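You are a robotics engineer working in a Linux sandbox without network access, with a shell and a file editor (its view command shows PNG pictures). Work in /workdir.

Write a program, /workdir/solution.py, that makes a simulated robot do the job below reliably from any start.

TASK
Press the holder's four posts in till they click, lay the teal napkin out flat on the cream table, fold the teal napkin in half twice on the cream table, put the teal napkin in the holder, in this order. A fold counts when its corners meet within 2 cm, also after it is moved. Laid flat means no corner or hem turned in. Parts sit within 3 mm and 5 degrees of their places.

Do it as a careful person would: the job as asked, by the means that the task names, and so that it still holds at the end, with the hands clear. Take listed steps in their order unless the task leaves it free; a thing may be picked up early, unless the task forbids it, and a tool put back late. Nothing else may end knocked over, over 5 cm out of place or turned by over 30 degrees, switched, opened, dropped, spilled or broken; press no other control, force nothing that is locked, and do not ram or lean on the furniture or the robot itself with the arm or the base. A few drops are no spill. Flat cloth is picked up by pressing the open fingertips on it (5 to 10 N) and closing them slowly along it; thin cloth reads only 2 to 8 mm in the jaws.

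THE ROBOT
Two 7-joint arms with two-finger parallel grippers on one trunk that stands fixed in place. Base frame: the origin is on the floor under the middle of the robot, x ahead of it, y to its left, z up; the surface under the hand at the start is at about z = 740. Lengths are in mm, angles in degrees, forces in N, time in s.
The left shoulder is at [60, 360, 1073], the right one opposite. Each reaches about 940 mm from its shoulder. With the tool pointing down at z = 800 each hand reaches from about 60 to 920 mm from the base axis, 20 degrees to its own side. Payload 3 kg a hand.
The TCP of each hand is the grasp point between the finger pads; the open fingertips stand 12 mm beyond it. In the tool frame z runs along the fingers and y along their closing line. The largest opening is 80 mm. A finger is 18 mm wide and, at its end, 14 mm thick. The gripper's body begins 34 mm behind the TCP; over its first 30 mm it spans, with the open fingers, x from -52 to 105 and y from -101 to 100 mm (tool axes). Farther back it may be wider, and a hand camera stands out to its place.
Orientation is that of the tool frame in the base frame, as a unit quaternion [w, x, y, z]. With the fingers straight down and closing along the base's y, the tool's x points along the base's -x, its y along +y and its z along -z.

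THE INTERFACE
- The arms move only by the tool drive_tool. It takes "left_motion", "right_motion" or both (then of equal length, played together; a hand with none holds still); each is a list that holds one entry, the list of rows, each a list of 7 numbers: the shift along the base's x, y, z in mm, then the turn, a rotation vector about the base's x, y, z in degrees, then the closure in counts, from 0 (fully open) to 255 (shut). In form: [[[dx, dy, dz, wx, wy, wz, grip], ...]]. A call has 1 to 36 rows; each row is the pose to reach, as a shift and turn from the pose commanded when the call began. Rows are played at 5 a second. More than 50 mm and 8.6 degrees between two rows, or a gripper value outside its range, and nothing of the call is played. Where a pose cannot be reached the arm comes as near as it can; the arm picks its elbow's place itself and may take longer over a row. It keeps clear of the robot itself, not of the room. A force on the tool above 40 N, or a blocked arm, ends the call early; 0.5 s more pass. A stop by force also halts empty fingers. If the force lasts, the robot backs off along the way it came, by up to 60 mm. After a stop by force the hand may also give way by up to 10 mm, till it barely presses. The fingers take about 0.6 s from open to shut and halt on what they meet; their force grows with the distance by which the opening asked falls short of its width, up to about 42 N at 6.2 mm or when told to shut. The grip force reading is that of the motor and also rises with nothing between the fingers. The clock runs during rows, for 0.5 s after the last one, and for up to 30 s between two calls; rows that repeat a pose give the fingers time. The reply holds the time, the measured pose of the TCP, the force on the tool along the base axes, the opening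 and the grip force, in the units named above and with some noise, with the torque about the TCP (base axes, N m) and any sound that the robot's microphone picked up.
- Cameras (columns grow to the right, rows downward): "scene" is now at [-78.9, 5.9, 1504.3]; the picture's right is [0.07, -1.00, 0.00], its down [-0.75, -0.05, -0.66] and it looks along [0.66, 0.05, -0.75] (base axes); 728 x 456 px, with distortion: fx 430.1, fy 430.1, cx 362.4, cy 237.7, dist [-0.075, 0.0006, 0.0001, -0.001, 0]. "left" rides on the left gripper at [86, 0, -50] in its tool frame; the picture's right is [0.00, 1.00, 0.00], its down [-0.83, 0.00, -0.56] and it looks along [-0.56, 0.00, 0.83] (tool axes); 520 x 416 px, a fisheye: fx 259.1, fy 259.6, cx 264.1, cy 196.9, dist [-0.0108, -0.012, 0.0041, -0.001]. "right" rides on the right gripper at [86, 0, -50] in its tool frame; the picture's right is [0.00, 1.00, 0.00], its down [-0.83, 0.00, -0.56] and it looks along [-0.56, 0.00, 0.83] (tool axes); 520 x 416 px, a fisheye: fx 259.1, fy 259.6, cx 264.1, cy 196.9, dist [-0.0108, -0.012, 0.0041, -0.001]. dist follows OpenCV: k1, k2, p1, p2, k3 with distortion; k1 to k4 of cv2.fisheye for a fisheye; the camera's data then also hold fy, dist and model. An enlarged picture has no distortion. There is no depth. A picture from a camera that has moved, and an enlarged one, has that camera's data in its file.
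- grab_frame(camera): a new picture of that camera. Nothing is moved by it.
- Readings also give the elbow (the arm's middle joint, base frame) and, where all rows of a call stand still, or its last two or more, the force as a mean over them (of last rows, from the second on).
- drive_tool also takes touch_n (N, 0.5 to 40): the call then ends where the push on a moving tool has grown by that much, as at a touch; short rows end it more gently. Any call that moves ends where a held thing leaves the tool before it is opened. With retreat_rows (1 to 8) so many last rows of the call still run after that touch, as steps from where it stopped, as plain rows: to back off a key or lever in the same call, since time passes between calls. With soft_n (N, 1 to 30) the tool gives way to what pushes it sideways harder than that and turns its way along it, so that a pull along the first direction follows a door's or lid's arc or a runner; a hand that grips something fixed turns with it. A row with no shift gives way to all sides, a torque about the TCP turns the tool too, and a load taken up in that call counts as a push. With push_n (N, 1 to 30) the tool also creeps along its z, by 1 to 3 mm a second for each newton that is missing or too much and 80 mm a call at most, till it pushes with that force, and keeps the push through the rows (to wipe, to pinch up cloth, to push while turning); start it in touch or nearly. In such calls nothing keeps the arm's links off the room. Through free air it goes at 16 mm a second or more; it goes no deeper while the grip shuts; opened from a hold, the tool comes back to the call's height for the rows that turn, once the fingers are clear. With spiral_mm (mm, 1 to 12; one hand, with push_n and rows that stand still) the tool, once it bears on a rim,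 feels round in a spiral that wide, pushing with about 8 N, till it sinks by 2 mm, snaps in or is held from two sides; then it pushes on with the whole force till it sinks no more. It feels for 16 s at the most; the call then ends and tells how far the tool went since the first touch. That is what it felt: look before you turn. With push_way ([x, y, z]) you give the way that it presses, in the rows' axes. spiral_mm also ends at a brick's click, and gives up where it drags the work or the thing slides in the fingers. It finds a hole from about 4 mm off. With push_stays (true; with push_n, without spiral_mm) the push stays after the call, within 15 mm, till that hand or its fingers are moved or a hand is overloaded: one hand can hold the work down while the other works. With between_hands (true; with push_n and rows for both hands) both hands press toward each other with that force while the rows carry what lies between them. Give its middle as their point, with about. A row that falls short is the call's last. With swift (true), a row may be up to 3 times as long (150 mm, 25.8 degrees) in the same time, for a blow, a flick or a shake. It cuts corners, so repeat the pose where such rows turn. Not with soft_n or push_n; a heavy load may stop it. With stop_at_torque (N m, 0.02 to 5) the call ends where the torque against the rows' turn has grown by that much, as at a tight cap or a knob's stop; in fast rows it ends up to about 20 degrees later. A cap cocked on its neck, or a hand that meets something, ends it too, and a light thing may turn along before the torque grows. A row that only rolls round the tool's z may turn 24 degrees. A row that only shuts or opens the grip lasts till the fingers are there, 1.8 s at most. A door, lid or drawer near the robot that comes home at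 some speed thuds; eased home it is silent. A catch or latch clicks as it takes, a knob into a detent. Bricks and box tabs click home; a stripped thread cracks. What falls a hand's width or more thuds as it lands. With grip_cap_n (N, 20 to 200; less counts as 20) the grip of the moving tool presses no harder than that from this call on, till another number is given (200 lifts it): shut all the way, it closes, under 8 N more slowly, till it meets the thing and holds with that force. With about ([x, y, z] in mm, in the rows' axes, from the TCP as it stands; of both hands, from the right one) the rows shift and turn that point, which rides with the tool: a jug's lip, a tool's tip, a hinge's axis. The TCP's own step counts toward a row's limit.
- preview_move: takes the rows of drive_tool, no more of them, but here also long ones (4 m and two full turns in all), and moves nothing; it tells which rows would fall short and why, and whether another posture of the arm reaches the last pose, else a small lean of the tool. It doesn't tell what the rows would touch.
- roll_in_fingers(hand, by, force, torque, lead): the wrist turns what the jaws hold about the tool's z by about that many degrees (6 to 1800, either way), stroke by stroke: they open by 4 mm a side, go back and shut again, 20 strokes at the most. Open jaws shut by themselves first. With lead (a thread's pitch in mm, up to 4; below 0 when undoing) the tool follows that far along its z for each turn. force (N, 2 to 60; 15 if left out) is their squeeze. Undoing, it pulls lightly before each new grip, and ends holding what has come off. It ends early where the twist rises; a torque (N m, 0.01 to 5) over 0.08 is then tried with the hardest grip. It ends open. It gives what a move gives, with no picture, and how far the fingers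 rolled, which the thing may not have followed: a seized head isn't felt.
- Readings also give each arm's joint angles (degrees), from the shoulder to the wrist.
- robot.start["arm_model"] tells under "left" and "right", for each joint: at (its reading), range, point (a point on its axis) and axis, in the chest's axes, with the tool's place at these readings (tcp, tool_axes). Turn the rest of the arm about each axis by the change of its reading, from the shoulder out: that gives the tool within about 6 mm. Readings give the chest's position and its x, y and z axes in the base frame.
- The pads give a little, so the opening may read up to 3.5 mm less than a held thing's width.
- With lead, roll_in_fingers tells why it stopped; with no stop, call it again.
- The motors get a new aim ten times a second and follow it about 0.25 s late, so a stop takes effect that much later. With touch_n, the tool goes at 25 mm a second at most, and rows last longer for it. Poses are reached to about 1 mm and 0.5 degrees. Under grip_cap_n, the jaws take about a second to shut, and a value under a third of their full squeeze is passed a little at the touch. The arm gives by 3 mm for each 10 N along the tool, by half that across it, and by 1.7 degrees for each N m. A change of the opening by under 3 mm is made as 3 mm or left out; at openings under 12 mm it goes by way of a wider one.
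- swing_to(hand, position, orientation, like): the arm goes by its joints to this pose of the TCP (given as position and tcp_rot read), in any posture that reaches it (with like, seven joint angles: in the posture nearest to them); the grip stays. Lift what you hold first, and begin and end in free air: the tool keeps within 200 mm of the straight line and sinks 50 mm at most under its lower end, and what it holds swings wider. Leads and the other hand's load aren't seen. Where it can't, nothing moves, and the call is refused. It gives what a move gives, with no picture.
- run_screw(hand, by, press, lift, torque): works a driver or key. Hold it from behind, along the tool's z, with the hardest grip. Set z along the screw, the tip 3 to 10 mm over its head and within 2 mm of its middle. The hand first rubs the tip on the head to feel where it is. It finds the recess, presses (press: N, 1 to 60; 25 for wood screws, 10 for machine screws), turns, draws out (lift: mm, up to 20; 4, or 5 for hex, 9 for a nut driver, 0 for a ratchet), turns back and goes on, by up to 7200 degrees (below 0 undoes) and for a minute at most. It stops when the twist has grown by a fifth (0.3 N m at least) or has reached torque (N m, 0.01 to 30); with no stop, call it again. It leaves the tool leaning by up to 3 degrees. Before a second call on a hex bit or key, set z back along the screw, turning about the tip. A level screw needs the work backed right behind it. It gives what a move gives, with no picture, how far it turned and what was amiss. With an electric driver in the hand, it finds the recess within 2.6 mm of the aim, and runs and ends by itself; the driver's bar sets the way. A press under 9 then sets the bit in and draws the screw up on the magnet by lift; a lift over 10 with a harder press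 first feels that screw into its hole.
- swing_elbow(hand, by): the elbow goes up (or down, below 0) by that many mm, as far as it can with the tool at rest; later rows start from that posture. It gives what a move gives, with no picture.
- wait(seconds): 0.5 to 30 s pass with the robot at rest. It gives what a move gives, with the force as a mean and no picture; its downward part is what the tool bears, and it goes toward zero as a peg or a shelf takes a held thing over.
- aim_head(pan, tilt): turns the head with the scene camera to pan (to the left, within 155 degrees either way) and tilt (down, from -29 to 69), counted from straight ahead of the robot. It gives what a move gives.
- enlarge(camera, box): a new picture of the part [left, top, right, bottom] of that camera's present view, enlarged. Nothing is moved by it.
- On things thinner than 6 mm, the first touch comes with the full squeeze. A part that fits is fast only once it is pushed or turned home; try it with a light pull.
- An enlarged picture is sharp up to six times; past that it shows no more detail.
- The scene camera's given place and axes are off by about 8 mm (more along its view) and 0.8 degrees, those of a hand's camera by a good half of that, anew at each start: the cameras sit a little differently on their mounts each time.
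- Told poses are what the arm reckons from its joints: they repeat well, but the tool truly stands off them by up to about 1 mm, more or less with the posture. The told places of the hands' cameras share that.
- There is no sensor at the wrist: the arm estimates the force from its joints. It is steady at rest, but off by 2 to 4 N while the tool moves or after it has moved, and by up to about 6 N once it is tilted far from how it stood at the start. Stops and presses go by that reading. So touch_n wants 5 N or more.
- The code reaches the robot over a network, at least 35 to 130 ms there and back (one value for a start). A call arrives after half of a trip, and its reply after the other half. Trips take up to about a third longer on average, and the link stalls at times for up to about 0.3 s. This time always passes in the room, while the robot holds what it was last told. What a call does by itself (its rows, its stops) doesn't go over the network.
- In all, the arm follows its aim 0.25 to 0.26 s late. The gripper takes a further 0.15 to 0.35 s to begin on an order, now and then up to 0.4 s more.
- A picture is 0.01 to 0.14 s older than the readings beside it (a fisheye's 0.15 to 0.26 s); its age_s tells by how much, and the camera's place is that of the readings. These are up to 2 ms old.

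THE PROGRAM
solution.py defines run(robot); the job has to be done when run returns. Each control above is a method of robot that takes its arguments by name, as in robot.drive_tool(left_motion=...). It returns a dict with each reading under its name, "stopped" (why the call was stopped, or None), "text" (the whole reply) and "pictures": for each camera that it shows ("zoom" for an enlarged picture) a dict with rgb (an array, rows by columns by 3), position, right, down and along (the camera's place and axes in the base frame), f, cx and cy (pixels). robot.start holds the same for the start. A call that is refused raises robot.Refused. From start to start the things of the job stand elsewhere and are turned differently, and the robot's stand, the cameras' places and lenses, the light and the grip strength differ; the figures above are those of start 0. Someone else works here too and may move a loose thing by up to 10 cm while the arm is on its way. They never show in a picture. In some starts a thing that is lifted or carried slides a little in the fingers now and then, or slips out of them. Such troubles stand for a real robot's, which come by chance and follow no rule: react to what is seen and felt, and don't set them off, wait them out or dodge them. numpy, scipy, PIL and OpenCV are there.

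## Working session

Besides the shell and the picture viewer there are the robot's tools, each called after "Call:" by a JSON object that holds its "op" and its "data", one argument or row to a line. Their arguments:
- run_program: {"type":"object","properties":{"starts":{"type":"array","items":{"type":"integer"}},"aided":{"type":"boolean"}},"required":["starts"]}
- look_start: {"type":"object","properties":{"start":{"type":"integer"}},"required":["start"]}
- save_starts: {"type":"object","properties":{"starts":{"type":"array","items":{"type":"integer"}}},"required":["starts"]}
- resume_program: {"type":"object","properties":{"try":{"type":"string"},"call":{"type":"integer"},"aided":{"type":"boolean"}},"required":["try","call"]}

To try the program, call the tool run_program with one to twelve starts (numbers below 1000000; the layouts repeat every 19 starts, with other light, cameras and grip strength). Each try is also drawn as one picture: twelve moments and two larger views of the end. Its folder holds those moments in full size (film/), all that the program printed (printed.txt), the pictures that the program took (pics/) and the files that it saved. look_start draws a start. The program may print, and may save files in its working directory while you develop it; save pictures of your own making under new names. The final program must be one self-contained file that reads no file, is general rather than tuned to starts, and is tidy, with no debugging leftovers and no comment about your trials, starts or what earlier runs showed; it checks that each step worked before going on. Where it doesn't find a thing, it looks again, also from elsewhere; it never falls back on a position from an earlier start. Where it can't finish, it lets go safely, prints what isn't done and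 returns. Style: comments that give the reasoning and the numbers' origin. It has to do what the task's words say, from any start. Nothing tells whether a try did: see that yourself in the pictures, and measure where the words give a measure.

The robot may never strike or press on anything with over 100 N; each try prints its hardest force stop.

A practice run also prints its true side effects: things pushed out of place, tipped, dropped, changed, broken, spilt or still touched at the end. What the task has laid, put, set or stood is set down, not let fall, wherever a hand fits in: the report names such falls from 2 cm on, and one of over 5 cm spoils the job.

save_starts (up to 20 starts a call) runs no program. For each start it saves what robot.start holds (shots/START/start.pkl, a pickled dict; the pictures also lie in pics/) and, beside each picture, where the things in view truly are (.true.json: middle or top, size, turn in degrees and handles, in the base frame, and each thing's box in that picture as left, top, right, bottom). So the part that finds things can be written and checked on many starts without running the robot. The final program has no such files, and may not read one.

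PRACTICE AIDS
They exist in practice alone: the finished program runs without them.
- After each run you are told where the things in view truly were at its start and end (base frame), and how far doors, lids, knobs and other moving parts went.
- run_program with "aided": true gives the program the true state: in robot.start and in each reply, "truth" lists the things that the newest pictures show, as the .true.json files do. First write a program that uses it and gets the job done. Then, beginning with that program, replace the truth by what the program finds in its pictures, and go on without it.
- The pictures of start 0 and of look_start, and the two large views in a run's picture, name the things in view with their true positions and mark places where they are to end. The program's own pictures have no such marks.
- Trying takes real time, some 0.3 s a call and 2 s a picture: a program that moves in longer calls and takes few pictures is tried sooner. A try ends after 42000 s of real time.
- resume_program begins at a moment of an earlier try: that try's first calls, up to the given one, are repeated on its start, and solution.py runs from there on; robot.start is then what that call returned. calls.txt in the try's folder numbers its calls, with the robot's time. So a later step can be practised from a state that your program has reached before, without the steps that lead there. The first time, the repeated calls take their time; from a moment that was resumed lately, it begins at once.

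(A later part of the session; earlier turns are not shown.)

```bash
cd /workdir; sed -n 178,235p src/g_napkin.py; cat src/h_main.py; cat src/zdev.py; cat src/z51.py
```

```text
            log("  quarter", k, round(outline.quarter_share(tip.place, out), 2))  # DEV
            return outline.quarter_share(tip.place, out) > WHOLE and self.is_pointed(tip.place, out, brush)

        flawed, scraped = [doubt and not is_sound(k) for k, doubt in enumerate(doubtful)], [False] * 4
        while outline and any(flawed):
            # Hem k ends at corner k: the near one, the right one and so on. Of equal needs, the least turn wins.
            needs = {k: int(flawed[k - 1]) + int(flawed[k]) for k in (0, 3, 1, 2) if not scraped[k]}
            if not any(needs.values()):
                return None
            hem = max(needs, key=needs.get)
            if hem == 0:
                # The brush is for what is turned in on top; it comes second, as it would set the crease of a tuck.
                outline, scraped[0] = self.scrape(outline), True
                for k in (0, 3):
                    flawed[k] = bool(outline) and flawed[k] and not is_sound(k, True)
            else:
                way = -1 if hem == 1 else 1
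                outline, flawed, scraped = self.turn(outline, way), list(np.roll(flawed, way)), list(np.roll(scraped, way))
        return outline and self.see("mended")

    def lay_flat(self):
        """Takes the napkin up and lays it down till it lies flat, and returns its outline."""
        grip, narrow = None, 0
        for _ in range(40):
            outline = self.see("s0")
            nearly = grip == "hem" or outline.cells[15] > 0.78 and outline.area > 0.96 * TEAL_AREA
            if outline.area > 0.78 * TEAL_AREA and outline.fill > 0.85:
                # Corners that were held by their tips are left ridged; the next hold, by a hem, sees to those.
                mended = self.mend(outline, [nearly or self.trailed(tip.place) > 190 for tip, _ in outline.corners()])
                outline = mended or self.see("s0b")
                if nearly and mended and outline.cells[15] > WHOLE and outline.area > 0.95 * TEAL_AREA:
                    log('FLAT')  # DEV
                    return outline
            # A side that is rolled in only drops open when the napkin hangs from the other one; that is turned to the front.
            narrow = narrow + 1 if outline.fill > 0.8 and 0.6 < outline.area / TEAL_AREA < 0.84 else 0
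            if narrow == 2:
                way = 1 if sum(tip.out[1] for tip in outline.tips if tip.true) > 0 else -1
                outline, narrow = self.turn(outline, way) or self.see(), 0
            for _, grip, pinches, way in self.moves(outline):
                if self.spread(outline, grip, pinches, way):
                    break
            else:
                raise Trouble("no part of the napkin can be reached")
        raise Trouble("the napkin would not lie flat")

    def tip_worth(self, tip):
        """How likely a tip is one of the napkin's corners; they hang lowest, so they trail when it is laid down."""
        return ((3.0 if tip.true else np.interp(tip.opening, (60, 100, 140), (1.6, 1.0, 0.2)))
                + np.interp(self.trailed(tip.place), (70, 220), (0, 2)))

    def pair_worth(self, outline, a, b):
        """How likely two tips are the ends of one hem; from those the napkin hangs flat."""
        span, line = dist(a.place, b.place), unit(b.place - a.place)
        worth = self.tip_worth(a) + self.tip_worth(b) + np.interp(span, (150, 340, 390, 430), (0, 1.5, 1.5, -3))
        # Between opposite corners the outline is much longer than a hem.
        worth += np.interp(abs(wrap(a.along - b.along, outline.girth)), (400, 480), (0, -5))
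        # A true corner's hems run off at 135 degrees to its way out.
        return worth + sum(np.interp(tip.out @ way, (-0.96, -0.86, -0.5, -0.2), (-2, 1.5, 1.5, 0))
# ---- The job ----

def press_posts(room):
    if not (room.survey() or room.survey()):
        raise Trouble("the holder's holes could not be made out")
    Posts(room).run()
    log("posts done", room.rig.now["time_s"])  # DEV


def stow_napkin(room):
    Napkin(room).run()


def tidy_up(room):
    """Slides the holder back to where it stood, and takes the hands clear."""
    if room.home is not None and not (room.slide_holder(room.home) or room.holder_at(room.home, 40.0, 25.0)):
        raise Trouble("it would not slide there")
    room.park()


def attempt(room, step, undone):
    """True if the step gets done; else it tells what is left undone, and the hands let go."""
    try:
        step(room)
        return True
    except (Trouble, room.rig.robot.Refused) as trouble:
        print(f"Not done: {undone} ({trouble}).")
        log("TROUBLE", trouble)  # DEV
        room.let_go()
        return False


def run(robot):
    room = Room(robot)
    if attempt(room, press_posts, "pressing all four posts in, and the napkin's steps"):
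        attempt(room, stow_napkin, "folding the napkin and putting it in the holder")
    attempt(room, tidy_up, "putting the holder back in its place")
    n = Napkin(room); o = n.see("end", HOLDER_Z + 6); gaps(room.rig, "end", heading(0)); log(" end", n.is_loaded(o), room.holder, room.home)  # DEV
SAVED=[]
def nap(rig):
    t=rig.now.get('truth') or []; t=t['things'] if isinstance(t,dict) else t
    return next((x for x in t if x['name']=='teal napkin'),None)
def corners(rig):
    n=nap(rig); return None if n is None else np.array(n['own_corners'])
def keep(room,tag,v,camera='scene'):
    SAVED.append(dict(tag=tag,camera=camera,picture=dict(v.picture,rgb=cv2.imencode('.jpg',v.rgb,[cv2.IMWRITE_JPEG_QUALITY,95,cv2.IMWRITE_JPEG_SAMPLING_FACTOR,cv2.IMWRITE_JPEG_SAMPLING_FACTOR_444])[1]),t=room.rig.now['time_s'],mount=room.rig.mount[camera],cream=room.cream[camera],truth=nap(room.rig),table=room.table,holder=room.holder,block=room.block))
def dump_state(room):
    pickle.dump(dict(mount=room.rig.mount,cream=room.cream,table=room.table,holder=room.holder,block=room.block,home=room.home,lane=room.lane,seated=room.seated),open('state.pkl','wb'))
def restore(room):
    import base64
    s=pickle.loads(base64.b64decode(STATE)); room.rig.mount.update(s.pop('mount')); room.__dict__.update(s); dump_state(room)
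def told(rig):
    n=nap(rig)
    if n is None: return ''
    C=np.array(n['own_corners']); d=lambda i,j: round(dist(C[i],C[j]))
    return f"| open {n['lies_open']} top {n['top_z']:.0f} hems {d(0,1)} {d(1,2)} {d(2,3)} {d(3,0)} diag {d(0,2)} {d(1,3)} z {C[:,2].astype(int)}"
def centring(rig,poses,ahead,offset):
    C=corners(rig)
    if C is None: return ''
    C=C[:,:2]; s=C@ahead; lo,hi=C[s<s.mean()],C[s>=s.mean()]; a=left_of(ahead); out=[]
    for h,p in poses.items():
        f=lambda S: np.interp(p.p[:2]@a,*zip(*sorted((c@a,c@ahead) for c in S))) if np.ptp(S@a)>100 else (S@ahead).mean()
        out.append(round(float(p.p[:2]@ahead-(f(lo)+f(hi))/2),1))
    return out,'border ok' if (C[0]-C.mean(0))@offset>0 else 'BORDER WRONG'
HOLDERS=np.array([[604, -82], [653, -169], [452, -187], [489, -148], [570, -197], [602, -277], [557, -118], [490, -12], [662, -166], [627, -216], [660, -147], [669, -214], [530, -87], [694, -195], [519, -75], [468, -175], [546, -122], [789, -148], [729, -228]])
def K(room): return int(np.argmin(np.linalg.norm(HOLDERS-room.home[:2],axis=1)))
def corner_truth(rig,view,place):
    C=corners(rig)
    if C is None: return ''
    k=int(np.argmin(np.linalg.norm(C[:,:2]-place,axis=1))); out=unit(C[k,:2]-C[:,:2].mean(0))
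    return f"c{k} out {(C[k,:2]-place)@out:.0f} z {C[k,2]-740:.0f}"
def near_truth(rig,place,ahead,across):
    C=corners(rig)
    if C is None: return ''
    return [(k,round((c[:2]-place)@ahead),round((c[:2]-place)@across)) for k,c in enumerate(C) if dist(c[:2],place)<45 and c[2]<770]
def probe(H,tag):
    rig=H.rig
    if 'truth' not in rig.now: return
    for h in H.pinches: keep(H.room,tag,rig.look(h),h)
    C=corners(rig)
    if C is None: return
    hold=Hold(H.poses()); h=next(iter(H.pinches)); a=hold.angle if hold.gap else wrap(rig.pose(h).yaw,180); F=np.array([at(heading(a),0),at(heading(a+90),0),UP])
    log('  @'+tag,round(hold.gap),[rig.width(h) for h in H.pinches],[(F@(c-rig.pose(h).p)).round().astype(int).tolist() for c in C])
def gaps(rig,tag,ahead):
    rig.look('scene'); C=corners(rig)
    if C is None: return
    F=np.array([at(ahead,0),at(left_of(ahead),0),UP]); base=C[np.argmin(C[:,2])]
    log('  #'+tag,'max',round(max(dist(a,b) for a in C for b in C)),[(F@(c-base)).round().astype(int).tolist() for c in C])
def top_view(n,outline,tag):
    room=n.room; h='right'; yaw=bearing(h,outline.box[:2])
    room.travel(h,Pose(at(outline.box[:2]-10*heading(yaw),1000),yaw,-12*heading(yaw)) if dist(outline.box[:2],SHOULDER[h][:2])<650 else Pose(at(outline.box[:2]-20*heading(yaw),1000),yaw),rest=1)
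    keep(room,'top_'+tag,room.look(h),h); room.park()
def corner_views(n):
    room=n.room; rig=n.rig; C=corners(rig)
    for h,p in n.hands.poses().items(): pass
    hold=Hold(n.hands.poses()); rig.go({h:p.at_height(TRAVEL_Z).moved(at(40*heading(hold.angle),0)) for h,p in n.hands.poses().items()},rest=2)
    for h in HANDS: keep(room,'f1corner',room.look(h),h)
TESTS=''; AGAIN=False
def way_of(hold,marks,origin,angle,z0):
    return [hold.poses(placed((s,y),(*origin,angle)),z0+z,angle,lean) for s,y,z,lean in marks]
def lay_test(n,tag,marks,origin,angle,z0,speed=90,high=245):
    H=n.hands; hold=Hold(H.poses())
    if not all(map(H.holds,HANDS)): return
    way=way_of(hold,marks,origin,angle,z0); up=hold.poses(hold.middle-130*heading(hold.angle),HOLDER_Z+TIP+245,hold.angle)
    if not H.passable(way): log('  impassable',tag); return
    H.carry([up]+way[:1],130,rest=4)
    H.carry(way[1:],speed); probe(H,'down_'+tag)
def lay_tests(n,names):
    for k in names.split(): lay_test(n,k,globals()[k],n.room.holder[:2],wrap(n.room.holder[2],90),HOLDER_Z+TIP)
def stack_views(n,outline):
    room=n.room; rig=n.rig; a=wrap(room.holder[2],90); c=placed((-92,95),(*room.holder[:2],a))
    for tag,h,yaw,back,z in (('stack_top','right',a,10,900),('stack_left','left',a-90-30,-10,850)):
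        room.travel(h,Pose(at(c+back*heading(yaw),z),yaw),rest=2); v=room.look(h); keep(room,tag,v,h)
        px=v.project(np.array([at(c+[dx,dy],760) for dx in(-55,55) for dy in(-55,55)])); box=np.r_[np.maximum(px.min(0),0),np.minimum(px.max(0),v.size-1)]
        try: keep(room,tag+'_zoom',View(rig.note(rig.robot.enlarge(camera=h,box=[int(x) for x in box]))['pictures']['zoom'],rig.mount[h]),h)
        except rig.robot.Refused: log('zoom refused',box)
        room.park()
    top_view(n,outline,'loaded')
H10=tuple((80-b,8,z,l) for b,z,l in DOUBLED_LAY)
TESTS='H10 H10'; AGAIN=True
```

```bash
cd /workdir; cat src/f_cloth.py
```

```text
# ---- Handling cloth ----

PINCH_JAWS = 44.0           # narrower jaws raise no ridge in a cloth this stiff
PINCH_PUSH = 7.0            # the task gives 5 to 10 N
HEM_INSET, HEM_FOOT = 4.0, 11.0     # a hem is held so far in from it, with so much beyond the outer finger
TWO_LAYERS, FULL_JAWS = 2.05, 14.0   # a pinch of one layer reads 1.7 to 2 in the jaws, a ridge of several up to 12
ARM_GAP = 185.0             # arms that come closer dodge each other, the left elbow toward the wall
TOUCH_Z = TABLE_Z + TIP     # the TCP with the fingertips on the table
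OVER_POSTS = 835.0          # the TCP with the fingertips 10 mm over a post
# A brush, as (way out from a corner's tip, fingertips over the table): high enough to turn a
# standing flap of 16 mm over by its tip, and then down on that flap.
BRUSH = ((-40, 6), (-12, 9), (12, 9), (12, 1))
LOOSE_JAWS = 18.0           # a standing crease then only leans on one finger
STEADY_REACH = 355.0        # with its wrist closer to the shoulder, an arm judders as it pushes
GLIDE_GAP, GLIDE_JAWS, GLIDE_PUSH = 240.0, 60.0, 5.0    # four fingertips in a row then span most of the napkin


class Pinch:
    """Where open jaws come down on the cloth, and the angle across which they close; if `free`, others will do.

    The hand shifts by `sweep` as they close; at half the jaws' width one finger stands still and the other rakes.
    A pinch that has to be exact names the `corner` (place, way inward, way along) by which it is set.
    Of its `tilts`, those near `tilt` are the best. The wrist should keep its `bend`: nearly straight,
    the arm misjudges its push.
    """

    def __init__(self, place, angle, jaws=PINCH_JAWS, sweep=(0.0, 0.0), free=False, corner=None,
                 tilts=(0, 6, -6, 12, -15, 22, -28), tilt=0, push=PINCH_PUSH, bend=24.0):
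        self.place, self.angle, self.jaws, self.free, self.tilt = np.array(place), angle, jaws, free, tilt
        self.sweep, self.corner, self.tilts, self.push, self.bend = np.array(sweep), corner, tilts, push, bend


def hem_pinch(corner, inward, along):
    """Rakes a single corner along its hem, so that no more than a short foot is left beyond the fingers."""
    return Pinch(corner + HEM_INSET * inward + (PINCH_JAWS / 2 + HEM_FOOT) * along, angle_of(inward),
                 sweep=PINCH_JAWS / 2 * along, corner=(corner, inward, along))


def crease_pinches(rim, ahead):
    """Both hands' pinches on the line across the strip from that place on its hems; they lean apart to stand so close.

    Both layers buckle: the right fingers press on the first crease, and the left ones with their outer edges on the
    lower half's bare margin. From wider jaws the ridge comes flat-topped and falls over to one side.
    """
    return {hand: Pinch(rim - depth * left_of(ahead), angle_of(ahead) + 90, 47.0, tilts=tilts, tilt=tilts[0], push=9.0, bend=15.0)
            for hand, depth, tilts in (("left", 8, (18, 15, 11)), ("right", 167, (9, 12, 6, 2)))}


def arm_gap(poses):
    """The least distance between the middles of two arms, from above the hands to the elbows."""
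    def line(hand, pose):
        wrist, z = wrist_of(hand, pose), pose.rot[:, 2]
        joints = np.array([pose.p - 150 * z, pose.p - WRIST_BACK * z, wrist, elbow_of(hand, wrist)])
        return np.linspace(joints[:-1], joints[1:], 12).reshape(-1, 3)

    return spatial.distance.cdist(*itertools.starmap(line, poses.items())).min() if len(poses) == 2 else np.inf


class Hold:
    """The hands that hold the cloth, moving as one body. Its angle is square to the line between them;
    a single hand turns and leans with its arm."""

    def __init__(self, poses):
        places = [poses[hand].p[:2] for hand in HANDS if hand in poses]
        self.middle, self.gap = np.mean(places, 0), dist(places[0], places[-1])
        self.angle = wrap(angle_of(places[0] - places[-1]) - 90) if self.gap else bearing(*poses, self.middle)
        self.yaws = {hand: pose.yaw - self.angle for hand, pose in poses.items()}
        # Hands that stand close keep their lean along that line, which holds their wrists apart.
        self.splays = {hand: pose.lean @ heading(self.angle + 90) if 0 < self.gap < 220 else 0.0 for hand, pose in poses.items()}

    def poses(self, middle, z, angle=0.0, prefer=0.0):
        """The hands' poses there, leaning along that angle as nearly as preferred as their reach allows; or None."""
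        angle = angle if self.gap else bearing(*self.yaws, middle)
        ahead = heading(angle)
        places = {hand: middle + SIDE[hand] * self.gap / 2 * left_of(ahead) for hand in self.yaws}
        # Where a wrist runs out of turn, it twists the cloth a little.
        yaws = {hand: np.clip(np.clip(yaw + angle, *(bearing(hand, places[hand]) + 0.99 * np.array(ROLL_RANGE[hand]))),
                              yaw + angle - 20, yaw + angle + 20) for hand, yaw in self.yaws.items()}
        # The right hand may lean back some more, to keep its wrist off the left forearm.
        for lean, duck in itertools.product((0, 8, -8, 16, -16, 24, -24, 32, -32, 40, -40, 48, 56),
                                            (0, 8, 16, 24) if self.gap and angle < -20 else (0,)):
            poses = {hand: Pose(at(places[hand], z), yaws[hand],
                                (prefer + lean - duck * (hand == "right")) * ahead + self.splays[hand] * left_of(ahead))
                     for hand in places}
            if all(reaches(hand, pose) for hand, pose in poses.items()) and arm_gap(poses) >= ARM_GAP:
                return poses
        return None

    def lift_way(self, middle, z, angle=0.0):
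        """Up by 200 mm at the most, and on in an even turn to that place."""
        low = min(z, TOUCH_Z + 200)
        return [self.poses(self.middle + t * (middle - self.middle), low + t * (z - low),
                           self.angle + t * (angle - self.angle)) for t in np.linspace(0, 1, 5)]


def shifted(poses, shifts):
    """The hands' poses, each shifted level. Hands that stand close keep their gap, or the arms would dodge each other."""
    hold = Hold(poses)
    if 0 < hold.gap < 175:
        line = left_of(heading(hold.angle))
        mean = np.mean([shift @ line for shift in shifts.values()])
        shifts = {hand: shift + (mean - shift @ line) * line for hand, shift in shifts.items()}
    return {hand: pose.moved(at(shifts[hand], 0)) for hand, pose in poses.items()}


class Hands:
    """Pinches, carries and lets go of the napkin."""

    def __init__(self, room):
        self.room, self.rig = room, room.rig
        self.pinches = {}
        self.raked = {}     # to which side of its heading each hand has raked: 1, -1, or 0 for a plain pinch

    # -- planning --

    @staticmethod
    def apart(poses):
        """Whether the hands' bodies keep 8 mm between them, and the arms as much as the robot wants."""
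        if arm_gap(poses) < ARM_GAP:
            return False
        body = np.vstack([np.reshape(np.meshgrid(*map(np.linspace, low, high, (4, 9, 3))), (3, -1)).T
                          for low, high in HAND_BOXES])
        return all(np.linalg.norm(own - np.clip(own, low, high), axis=1).min() > 8
                   for own in ((one.p + body @ one.rot.T - other.p) @ other.rot
                               for one, other in itertools.permutations(poses.values(), 2))
                   for low, high in HAND_BOXES)

    def passable(self, way):
        """Whether shut hands may stand at each of a list of {hand: pose}."""
        return all(way) and all(all(self.room.clear(hand, pose, 0.0) for hand, pose in poses.items()) and self.apart(poses)
                                for poses in way)

    def stances(self, hand, pinch):
        """(cost, pose) of the best ways in which a hand can make that pinch."""
        out = []
        for turn in np.arange(-360, 361, 22.5 if pinch.free else 180):
            yaw = wrap(pinch.angle, 180) + turn
            poses = (tilted(at(pinch.place, self.room.level_at(pinch.place) + dip(tilt)), yaw, tilt) for tilt in pinch.tilts)
            poses = (pose for pose in poses if self.room.clear(hand, pose, pinch.jaws)
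                     and wrist_bend(hand, pose) > pinch.bend * (1.0 if pinch.free else 0.75))
            out += [(0.3 * abs(wrap(turn, 90)) + abs(pose.tilt - pinch.tilt) ** 1.1 + 0.1 * abs(yaw - bearing(hand, pinch.place))
                     + 20 * (wrist_bend(hand, pose) < pinch.bend), pose)
                    for pose in itertools.islice(poses, 1 if pinch.free else None)]
        return sorted(out, key=lambda option: option[0])[:7 if pinch.free else None]

    def approach(self, poses):
        """The way to over those poses; the wrists do their turning while the hands are still far apart."""
        def between(hand, along, turned):
            start, end = self.rig.pose(hand), poses[hand].at_height(TRAVEL_Z + 30)
            turn = start.blend(end, turned)
            return Pose(start.blend(end, along).p, turn.yaw, turn.lean)

        return [{hand: between(hand, *shares) for hand in poses} for shares in ((0.3, 0.5), (0.6, 1), (1, 1))]

    def plan(self, pinches, route):
        """The best poses for {hand: pinch} from which `route` finds the hold a clear way; or None."""
        options = itertools.product(*(self.stances(hand, pinch) for hand, pinch in pinches.items()))
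        previews = 0
        for option in sorted(options, key=lambda option: sum(cost for cost, _ in option)):
            poses = {hand: pose for hand, (_, pose) in zip(pinches, option)}
            way = self.apart(poses) and route(Hold(poses))
            if way and self.passable(way):
                if self.rig.can_follow(self.approach(poses) + [poses] + way):
                    return poses
                previews += 1
                if previews == 3:
                    break
        return None

    # -- moving --

    def holds(self, hand):
        return EMPTY_JAWS < self.rig.width(hand) < FULL_JAWS

    def poses(self, hands=None):
        return {hand: self.rig.pose(hand) for hand in hands or self.pinches}

    def shift(self, by, hands=None, **options):
        return self.rig.go({hand: pose.moved(by) for hand, pose in self.poses(hands).items()}, **options)

    def untwist(self):
        """Rows twist the left arm bit by bit, which would send its elbow to the wall; False if it stays twisted."""
        if "left" in self.pinches and self.rig.now["left_joint angles"][2] < -8:
            self.room.untwist(9.0)
        return abs(self.rig.now["left_joint angles"][2]) < 70

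    def hover(self, pinches, poses):
        """Takes the open hands to over their poses; False if they didn't get there."""
        self.pinches = dict(pinches)
        jaws = max(pinch.jaws for pinch in pinches.values())
        way = self.approach(poses)
        self.rig.follow({h: [stop[h] for stop in way] + [pose.at_height(TRAVEL_Z)] for h, pose in poses.items()},
                        speed=225, opening=jaws, rest=1)
        self.untwist()
        return all(dist(self.rig.pose(h).p, pose.at_height(TRAVEL_Z).p) < 8 for h, pose in poses.items())

    def descend(self, poses, jaws=None):
        """Comes down to those poses; from a post's height on by touch, since things may have been moved."""
        self.rig.go({h: pose.at_height(max(min(self.rig.pose(h).p[2], OVER_POSTS), pose.p[2] + 20)) for h, pose in poses.items()},
                    speed=150, opening=jaws)
        self.rig.go(poses, speed=40, touch_n=12)

    def press(self, force, hands):
        """Lets the hands creep down till they push with that force."""
        for _ in range(5):
            self.rig.play({h: [(self.rig.pose(h), self.rig.opening[h])] * 5 for h in hands}, push_n=force, push_way=STRAIGHT_DOWN)
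            if min(self.rig.force(hand)[2] for hand in hands) > 0.7 * force:
                break

    def work_jaws(self, opening, shifts, push=0.0):
        """Takes the jaws evenly to an opening while each hand of {hand: shift} shifts level, with that push if any.

        A fingertip that moves on the bare table may judder, which reads as a push and ends the call; then it goes on.
        """
        starts, done = {hand: self.rig.opening[hand] for hand in shifts}, dict.fromkeys(shifts, 0.0)

        def row(hand, pose, t):
            return pose.moved(at((t - done[hand]) * shifts[hand], 0)), starts[hand] + t * (opening - starts[hand])

        for _ in range(5):
            rows = max(2, math.ceil(10 * (1 - min(done.values()))))
            steps = {h: [row(h, pose, t) for t in [*np.linspace(done[h], 1, rows + 1)[1:], 1, 1]]
                     for h, pose in self.poses(shifts).items()}
            if not self.rig.play(steps, **(dict(push_n=push, push_way=STRAIGHT_DOWN) if push else {}))["stopped"]:
                break
            for hand in shifts:
                done[hand] = np.clip((self.rig.width(hand) - starts[hand]) / (opening - starts[hand]), 0, 1)
                self.rig.opening[hand] = self.rig.width(hand) if self.rig.width(hand) > 12 else opening
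            if push:
                self.press(push, shifts)

    def pinch(self, poses, jaws=None):
        """From above, presses the fingers on the cloth, closes them and lifts a little; True if all hold."""
        pinches = {hand: self.pinches[hand] for hand in poses}
        self.raked.update({h: round(unit(pinches[h].sweep) @ heading(pose.yaw + 90)) for h, pose in poses.items()})
        self.descend({h: pose.moved(10 * UP) for h, pose in poses.items()}, jaws)
        l0 = [self.rig.pose(h).lean for h in poses]  # DEV
        push = max(pinch.push for pinch in pinches.values())
        self.press(min(push, PINCH_PUSH), poses)
        off = [np.r_[self.rig.pose(h).p[2] - poses[h].p[2], self.rig.pose(h).lean - l] for h, l in zip(poses, l0)]; f = [self.rig.force(h)[2] for h in poses] + [self.rig.now["left_joint angles"][k] for k in (2, 5)]  # DEV
        if push > PINCH_PUSH:   # in two stages, since the hand creeps the faster the more is missing
            self.press(push, poses)
        self.work_jaws(0.0, {h: pinch.sweep for h, pinch in pinches.items()}, push)
        self.rig.go({h: Pose(self.rig.pose(h).p + 20 * UP, pose.yaw, pose.lean) for h, pose in poses.items()}, speed=60)
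        log("  pinch", *poses.values(), "off", *off, "F", np.array(f), "w", [self.rig.width(h) for h in poses], "t", self.rig.now["time_s"])  # DEV
        return all(map(self.holds, poses))

    def unpinch(self, poses):
        """Undoes a pinch made at those poses: opening under a push draws the ridge flat again."""
        self.descend({h: pose.moved(at(self.pinches[h].sweep, 10)) for h, pose in poses.items()})
        self.press(GLIDE_PUSH, poses)
        self.work_jaws(max(pinch.jaws for pinch in self.pinches.values()) + 16, {h: -self.pinches[h].sweep for h in poses}, GLIDE_PUSH)
        self.rise()

    def carry(self, way, speed, rest=1):
        """Takes the hands through a list of {hand: pose}; True if they get to its end and still hold.

        A call also ends early where a part of the cloth slips or an elbow has to dodge, so it goes on from there.
        """
        way = list(filter(None, way))
        for _ in range(4 if way else 0):
            way = [self.poses()] + way
            reply = self.rig.follow({h: [poses[h] for poses in way[1:]] for h in self.pinches}, speed, rest=rest)
            now = self.poses()
            if all(dist(now[h].p, way[-1][h].p) < 8 for h in now) or not all(map(self.holds, now)):
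                if not all(map(self.holds, now)): log("  lost", now, [self.rig.width(h) for h in now])  # DEV
                return all(map(self.holds, now))
            log("  short", now, [l for l in reply["text"].splitlines() if "out of reach" in l])  # DEV
            leg = np.argmin([sum(dist(a[h].p, now[h].p) + dist(now[h].p, b[h].p) - dist(a[h].p, b[h].p) for h in now)
                             for a, b in zip(way, way[1:])])
            if "blocked" in str(reply["stopped"]) or max(np.linalg.norm(self.rig.force(hand)) for hand in now) > 25:
                self.rig.go({h: pose.blend(way[leg][h], 40 / max(dist(pose.p, way[leg][h].p), 40)) for h, pose in now.items()})
                self.room.mind_elbow("left")
                break
            way = way[leg + 1:]
        return False

    def fling(self, way):
        """Comes to rest at the first of a list of {hand: pose} and goes through the others in one row each."""
        if not (all(way) and self.carry(way[:1], 150, rest=6)):
            return False
        rows = {hand: [pose] for hand, pose in self.poses().items()}
        for (hand, poses), (last, stop) in itertools.product(rows.items(), zip(way, way[1:])):
            turn = math.hypot(stop[hand].yaw - poses[-1].yaw, dist(stop[hand].lean, poses[-1].lean))
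            turned = poses[-1].blend(stop[hand], 22 / max(turn, 22))       # a swift row may turn by 25 degrees
            poses.append(Pose(poses[-1].p + stop[hand].p - last[hand].p, turned.yaw, turned.lean))
        t = self.rig.now["time_s"]  # DEV
        self.rig.play({h: [(pose, self.rig.opening[h]) for pose in poses[1:]] for h, poses in rows.items()}, swift=True)
        log("  fling", round(self.rig.now["time_s"] - t, 1), Hold(way[0]).middle, [round(dist(self.rig.pose(h).p, way[-1][h].p)) for h in rows])  # DEV
        return all(map(self.holds, rows))

    def draw_taut(self, most, ease):
        """Parts the hands slowly till the cloth pulls, and eases off, or till they are `most` apart."""
        hold = Hold(self.poses())

        def part(by, **options):
            way = at(left_of(heading(hold.angle)) * by / 2, 0)
            return self.rig.go({h: pose.moved(SIDE[h] * way) for h, pose in self.poses().items()}, **options)

        if len(self.pinches) == 2 and hold.gap < most and part(most - hold.gap, speed=14, touch_n=6)["stopped"]:
            f = [self.rig.force(h)[1] for h in HANDS]  # DEV
            part(-ease, speed=40)
            log("  taut", round(hold.gap), round(Hold(self.poses()).gap), np.array(f), np.array([self.rig.force(h)[1] for h in HANDS]))  # DEV

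    def set_down(self):
        """Where a carry has ended early, one hand keeps the cloth and takes it down to the middle of the lane."""
        high = [h for h, pose in self.poses().items() if self.holds(h) and pose.p[2] > self.room.level_at(pose.p) + TIP + 40]
        if high:
            hand = max(high, key=HANDS.index)
            log("  set down", self.poses())  # DEV
            if self.pinches.pop(OTHER[hand], None):
                self.rig.set_jaws([OTHER[hand]], PINCH_JAWS)
                self.room.park([OTHER[hand]])
            spot = np.array([self.room.table[0] - 20, self.room.lane])
            goal = self.room.pose_at(hand, at(within_reach(hand, spot, 730.0), OVER_POSTS))
            self.room.travel(hand, goal, TOUCH_Z + 250, speed=150)
            self.descend({hand: goal.at_height(self.room.level_at(goal.p) + TIP + 14)})

    def rise(self):
        self.shift(40 * UP, speed=70)
        self.rig.go({h: pose.at_height(max(pose.p[2], TRAVEL_Z + 55)) for h, pose in self.poses().items()})

    def let_go(self, way=-1):
        """Opens the jaws and rises. After a rake the finger that stood still does so again; with `way` 1, the other."""
        self.set_down()
        jaws = min(FULL_OPEN, 14 + max(pinch.jaws for pinch in self.pinches.values()))
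        self.work_jaws(jaws, {h: way * self.raked[h] * jaws / 2 * heading(pose.yaw + 90) for h, pose in self.poses().items()})
        self.rise()

    def loosen(self):
        """Draws the rear fingers back from a laid fold's crease."""
        self.shift(at(-LOOSE_JAWS / 3 * heading(Hold(self.poses()).angle), 0), opening=LOOSE_JAWS, rest=8)

    def tighten(self):
        """Takes that crease again; True if both hands hold."""
        self.shift(at(LOOSE_JAWS / 3 * heading(Hold(self.poses()).angle), 0), opening=0.0, rest=5)
        return all(map(self.holds, HANDS))

    def iron_out(self):
        """From 30 mm up, lays a hem down and draws its corners out under the outer fingers.

        The hands come down inward, so the feet beyond the fingers trail and cannot tuck under.
        They pause where the pinched ridge is just drawn flat, since a crease gives slowly.
        """
        line, inward, flat, clear = left_of(heading(Hold(self.poses()).angle)), 14.0, PINCH_JAWS - 6, PINCH_JAWS + HEM_FOOT + 2
        self.rig.follow({h: [pose.at_height(TOUCH_Z + 18), pose.moved(at(-SIDE[h] * inward * line, 0)).at_height(TOUCH_Z + 4)]
                         for h, pose in self.poses().items()}, speed=40)
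        self.press(4.0, HANDS)
        probe(self, "down")  # DEV
        self.work_jaws(flat, {h: SIDE[h] * (inward + flat / 2) * line for h in HANDS}, 4.0)
        self.press(4.0, HANDS)
        self.work_jaws(clear, {h: SIDE[h] * (clear - flat) / 2 * line for h in HANDS}, 4.0)
        self.rise()

    def heap_aside(self, outline, avoid):
        """Lifts the napkin by a pinch near its middle, but off the places to avoid, and heaps it on open table."""
        spot = self.room.open_spot(130.0)

        def route(hold):
            return [hold.poses(place, TOUCH_Z + z) for place, z in
                    ((hold.middle, 150), (hold.middle, 350), (spot - [50, 0], 350), (spot, 150), (spot + [40, 0], 25))]

        places = [place for place in Chart(outline.middle, 120.0, 20.0).grid(0)[..., :2].reshape(-1, 2)
                  if outline.depth(place) > 20 and all(dist(place, other) > 45 for other in avoid)]
        for place, hand in itertools.product(sorted(places, key=lambda place: dist(place, outline.middle)), HANDS):
            pinches = {hand: Pinch(place, 0, 56.0, free=True)}
            poses = self.plan(pinches, route)
            if poses:
                if self.hover(pinches, poses) and self.pinch(poses):
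                    self.carry(route(Hold(self.poses())), 120)
                return self.let_go()

    def glide_way(self, stops):
        """The list of {hand: pose} as the middle between the hands goes through those (x, y, angle); or None."""
        stops, ways = np.vstack([np.linspace(a, b, 4) for a, b in zip(stops, stops[1:])]), []
        for hand in HANDS:
            options = ([tilted(at(placed((0, SIDE[hand] * GLIDE_GAP / 2), stop), TABLE_Z + dip(tilt)), stop[2], tilt) for stop in stops]
                       for tilt in (0, -8, 8, -16, 16, -24, -30))
            options = (way for way in options
                       if all(self.room.clear(hand, pose, GLIDE_JAWS) and wrist_bend(hand, pose) > 22 for pose in way))
            ways.append(max(options, default=[], key=lambda way: min(
                STEADY_REACH, *(dist(wrist_of(hand, pose)[:2], SHOULDER[hand][:2]) for pose in way))))
        return [dict(zip(HANDS, poses)) for poses in zip(*ways)] or None

    def glide(self, way):
        """From just above, presses the open fingers on the lying cloth and slides it along that way; this leaves no crease."""
        self.rig.go({hand: pose.moved(40 * UP) for hand, pose in way[0].items()}, speed=150)
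        self.descend({hand: pose.moved(10 * UP) for hand, pose in way[0].items()})
        for _ in range(4):      # a judder ends the call; it goes on from the next stop
            self.press(GLIDE_PUSH, HANDS)
            self.rig.follow({hand: [poses[hand].at_height(pose.p[2]) for poses in way[1:]] for hand, pose in self.poses().items()},
                            speed=55, rest=2, push_n=GLIDE_PUSH, push_way=STRAIGHT_DOWN)
            way = way[np.argmin([dist(poses["left"].p, self.rig.pose("left").p) for poses in way]):]
            if len(way) == 1:
                break
        log("  glide", *self.poses().values(), [round(dist(self.rig.pose(h).p, way[-1][h].p)) for h in HANDS], *(self.rig.force(h) for h in HANDS))  # DEV
        self.shift(40 * UP, speed=100)

    def stroke(self, place, out):
        """(hand, pose to look from, poses of a brush outward over a corner); or None.

        The camera stands over the cloth, since from outside a flap that stands up would look like the point.
        """
        strokes = []
        for hand, tilt, turn in itertools.product(HANDS, (0, 12, -15, 22, -28), range(-180, 181, 15)):
            yaw = bearing(hand, place) + turn
            cost = abs(tilt) + 0.05 * abs(turn) - 10 * SIDE[hand] * out[1] - 60 * min(heading(yaw) @ out, 0.3)
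            strokes.append((cost, hand, yaw, tilt))
        for _, hand, yaw, tilt in sorted(strokes):
            way = [tilted(at(place + step * out, TABLE_Z + dip(tilt) + gap), yaw, tilt) for step, gap in BRUSH]
            lookout = tilted(at(place - 70 * out + (50 - 2.8 * tilt) * heading(yaw), TRAVEL_Z), yaw, tilt)
            if (all(self.room.clear(hand, pose, 0.0) for pose in (way[0], way[-1], lookout))
                    and all(reaches(hand, pose.at_height(TRAVEL_Z + 55)) for pose in (way[0], lookout))):
                return hand, lookout, way
        return None

    def brush(self, hand, way):
        """Makes that stroke with shut fingers, and rests on the corner, since a crease gives slowly."""
        self.descend({hand: way[0]}, 0.0)
        self.rig.follow({hand: way[1:]}, speed=25, rest=8, touch_n=12)
        self.shift(25 * UP, [hand], speed=80)
```

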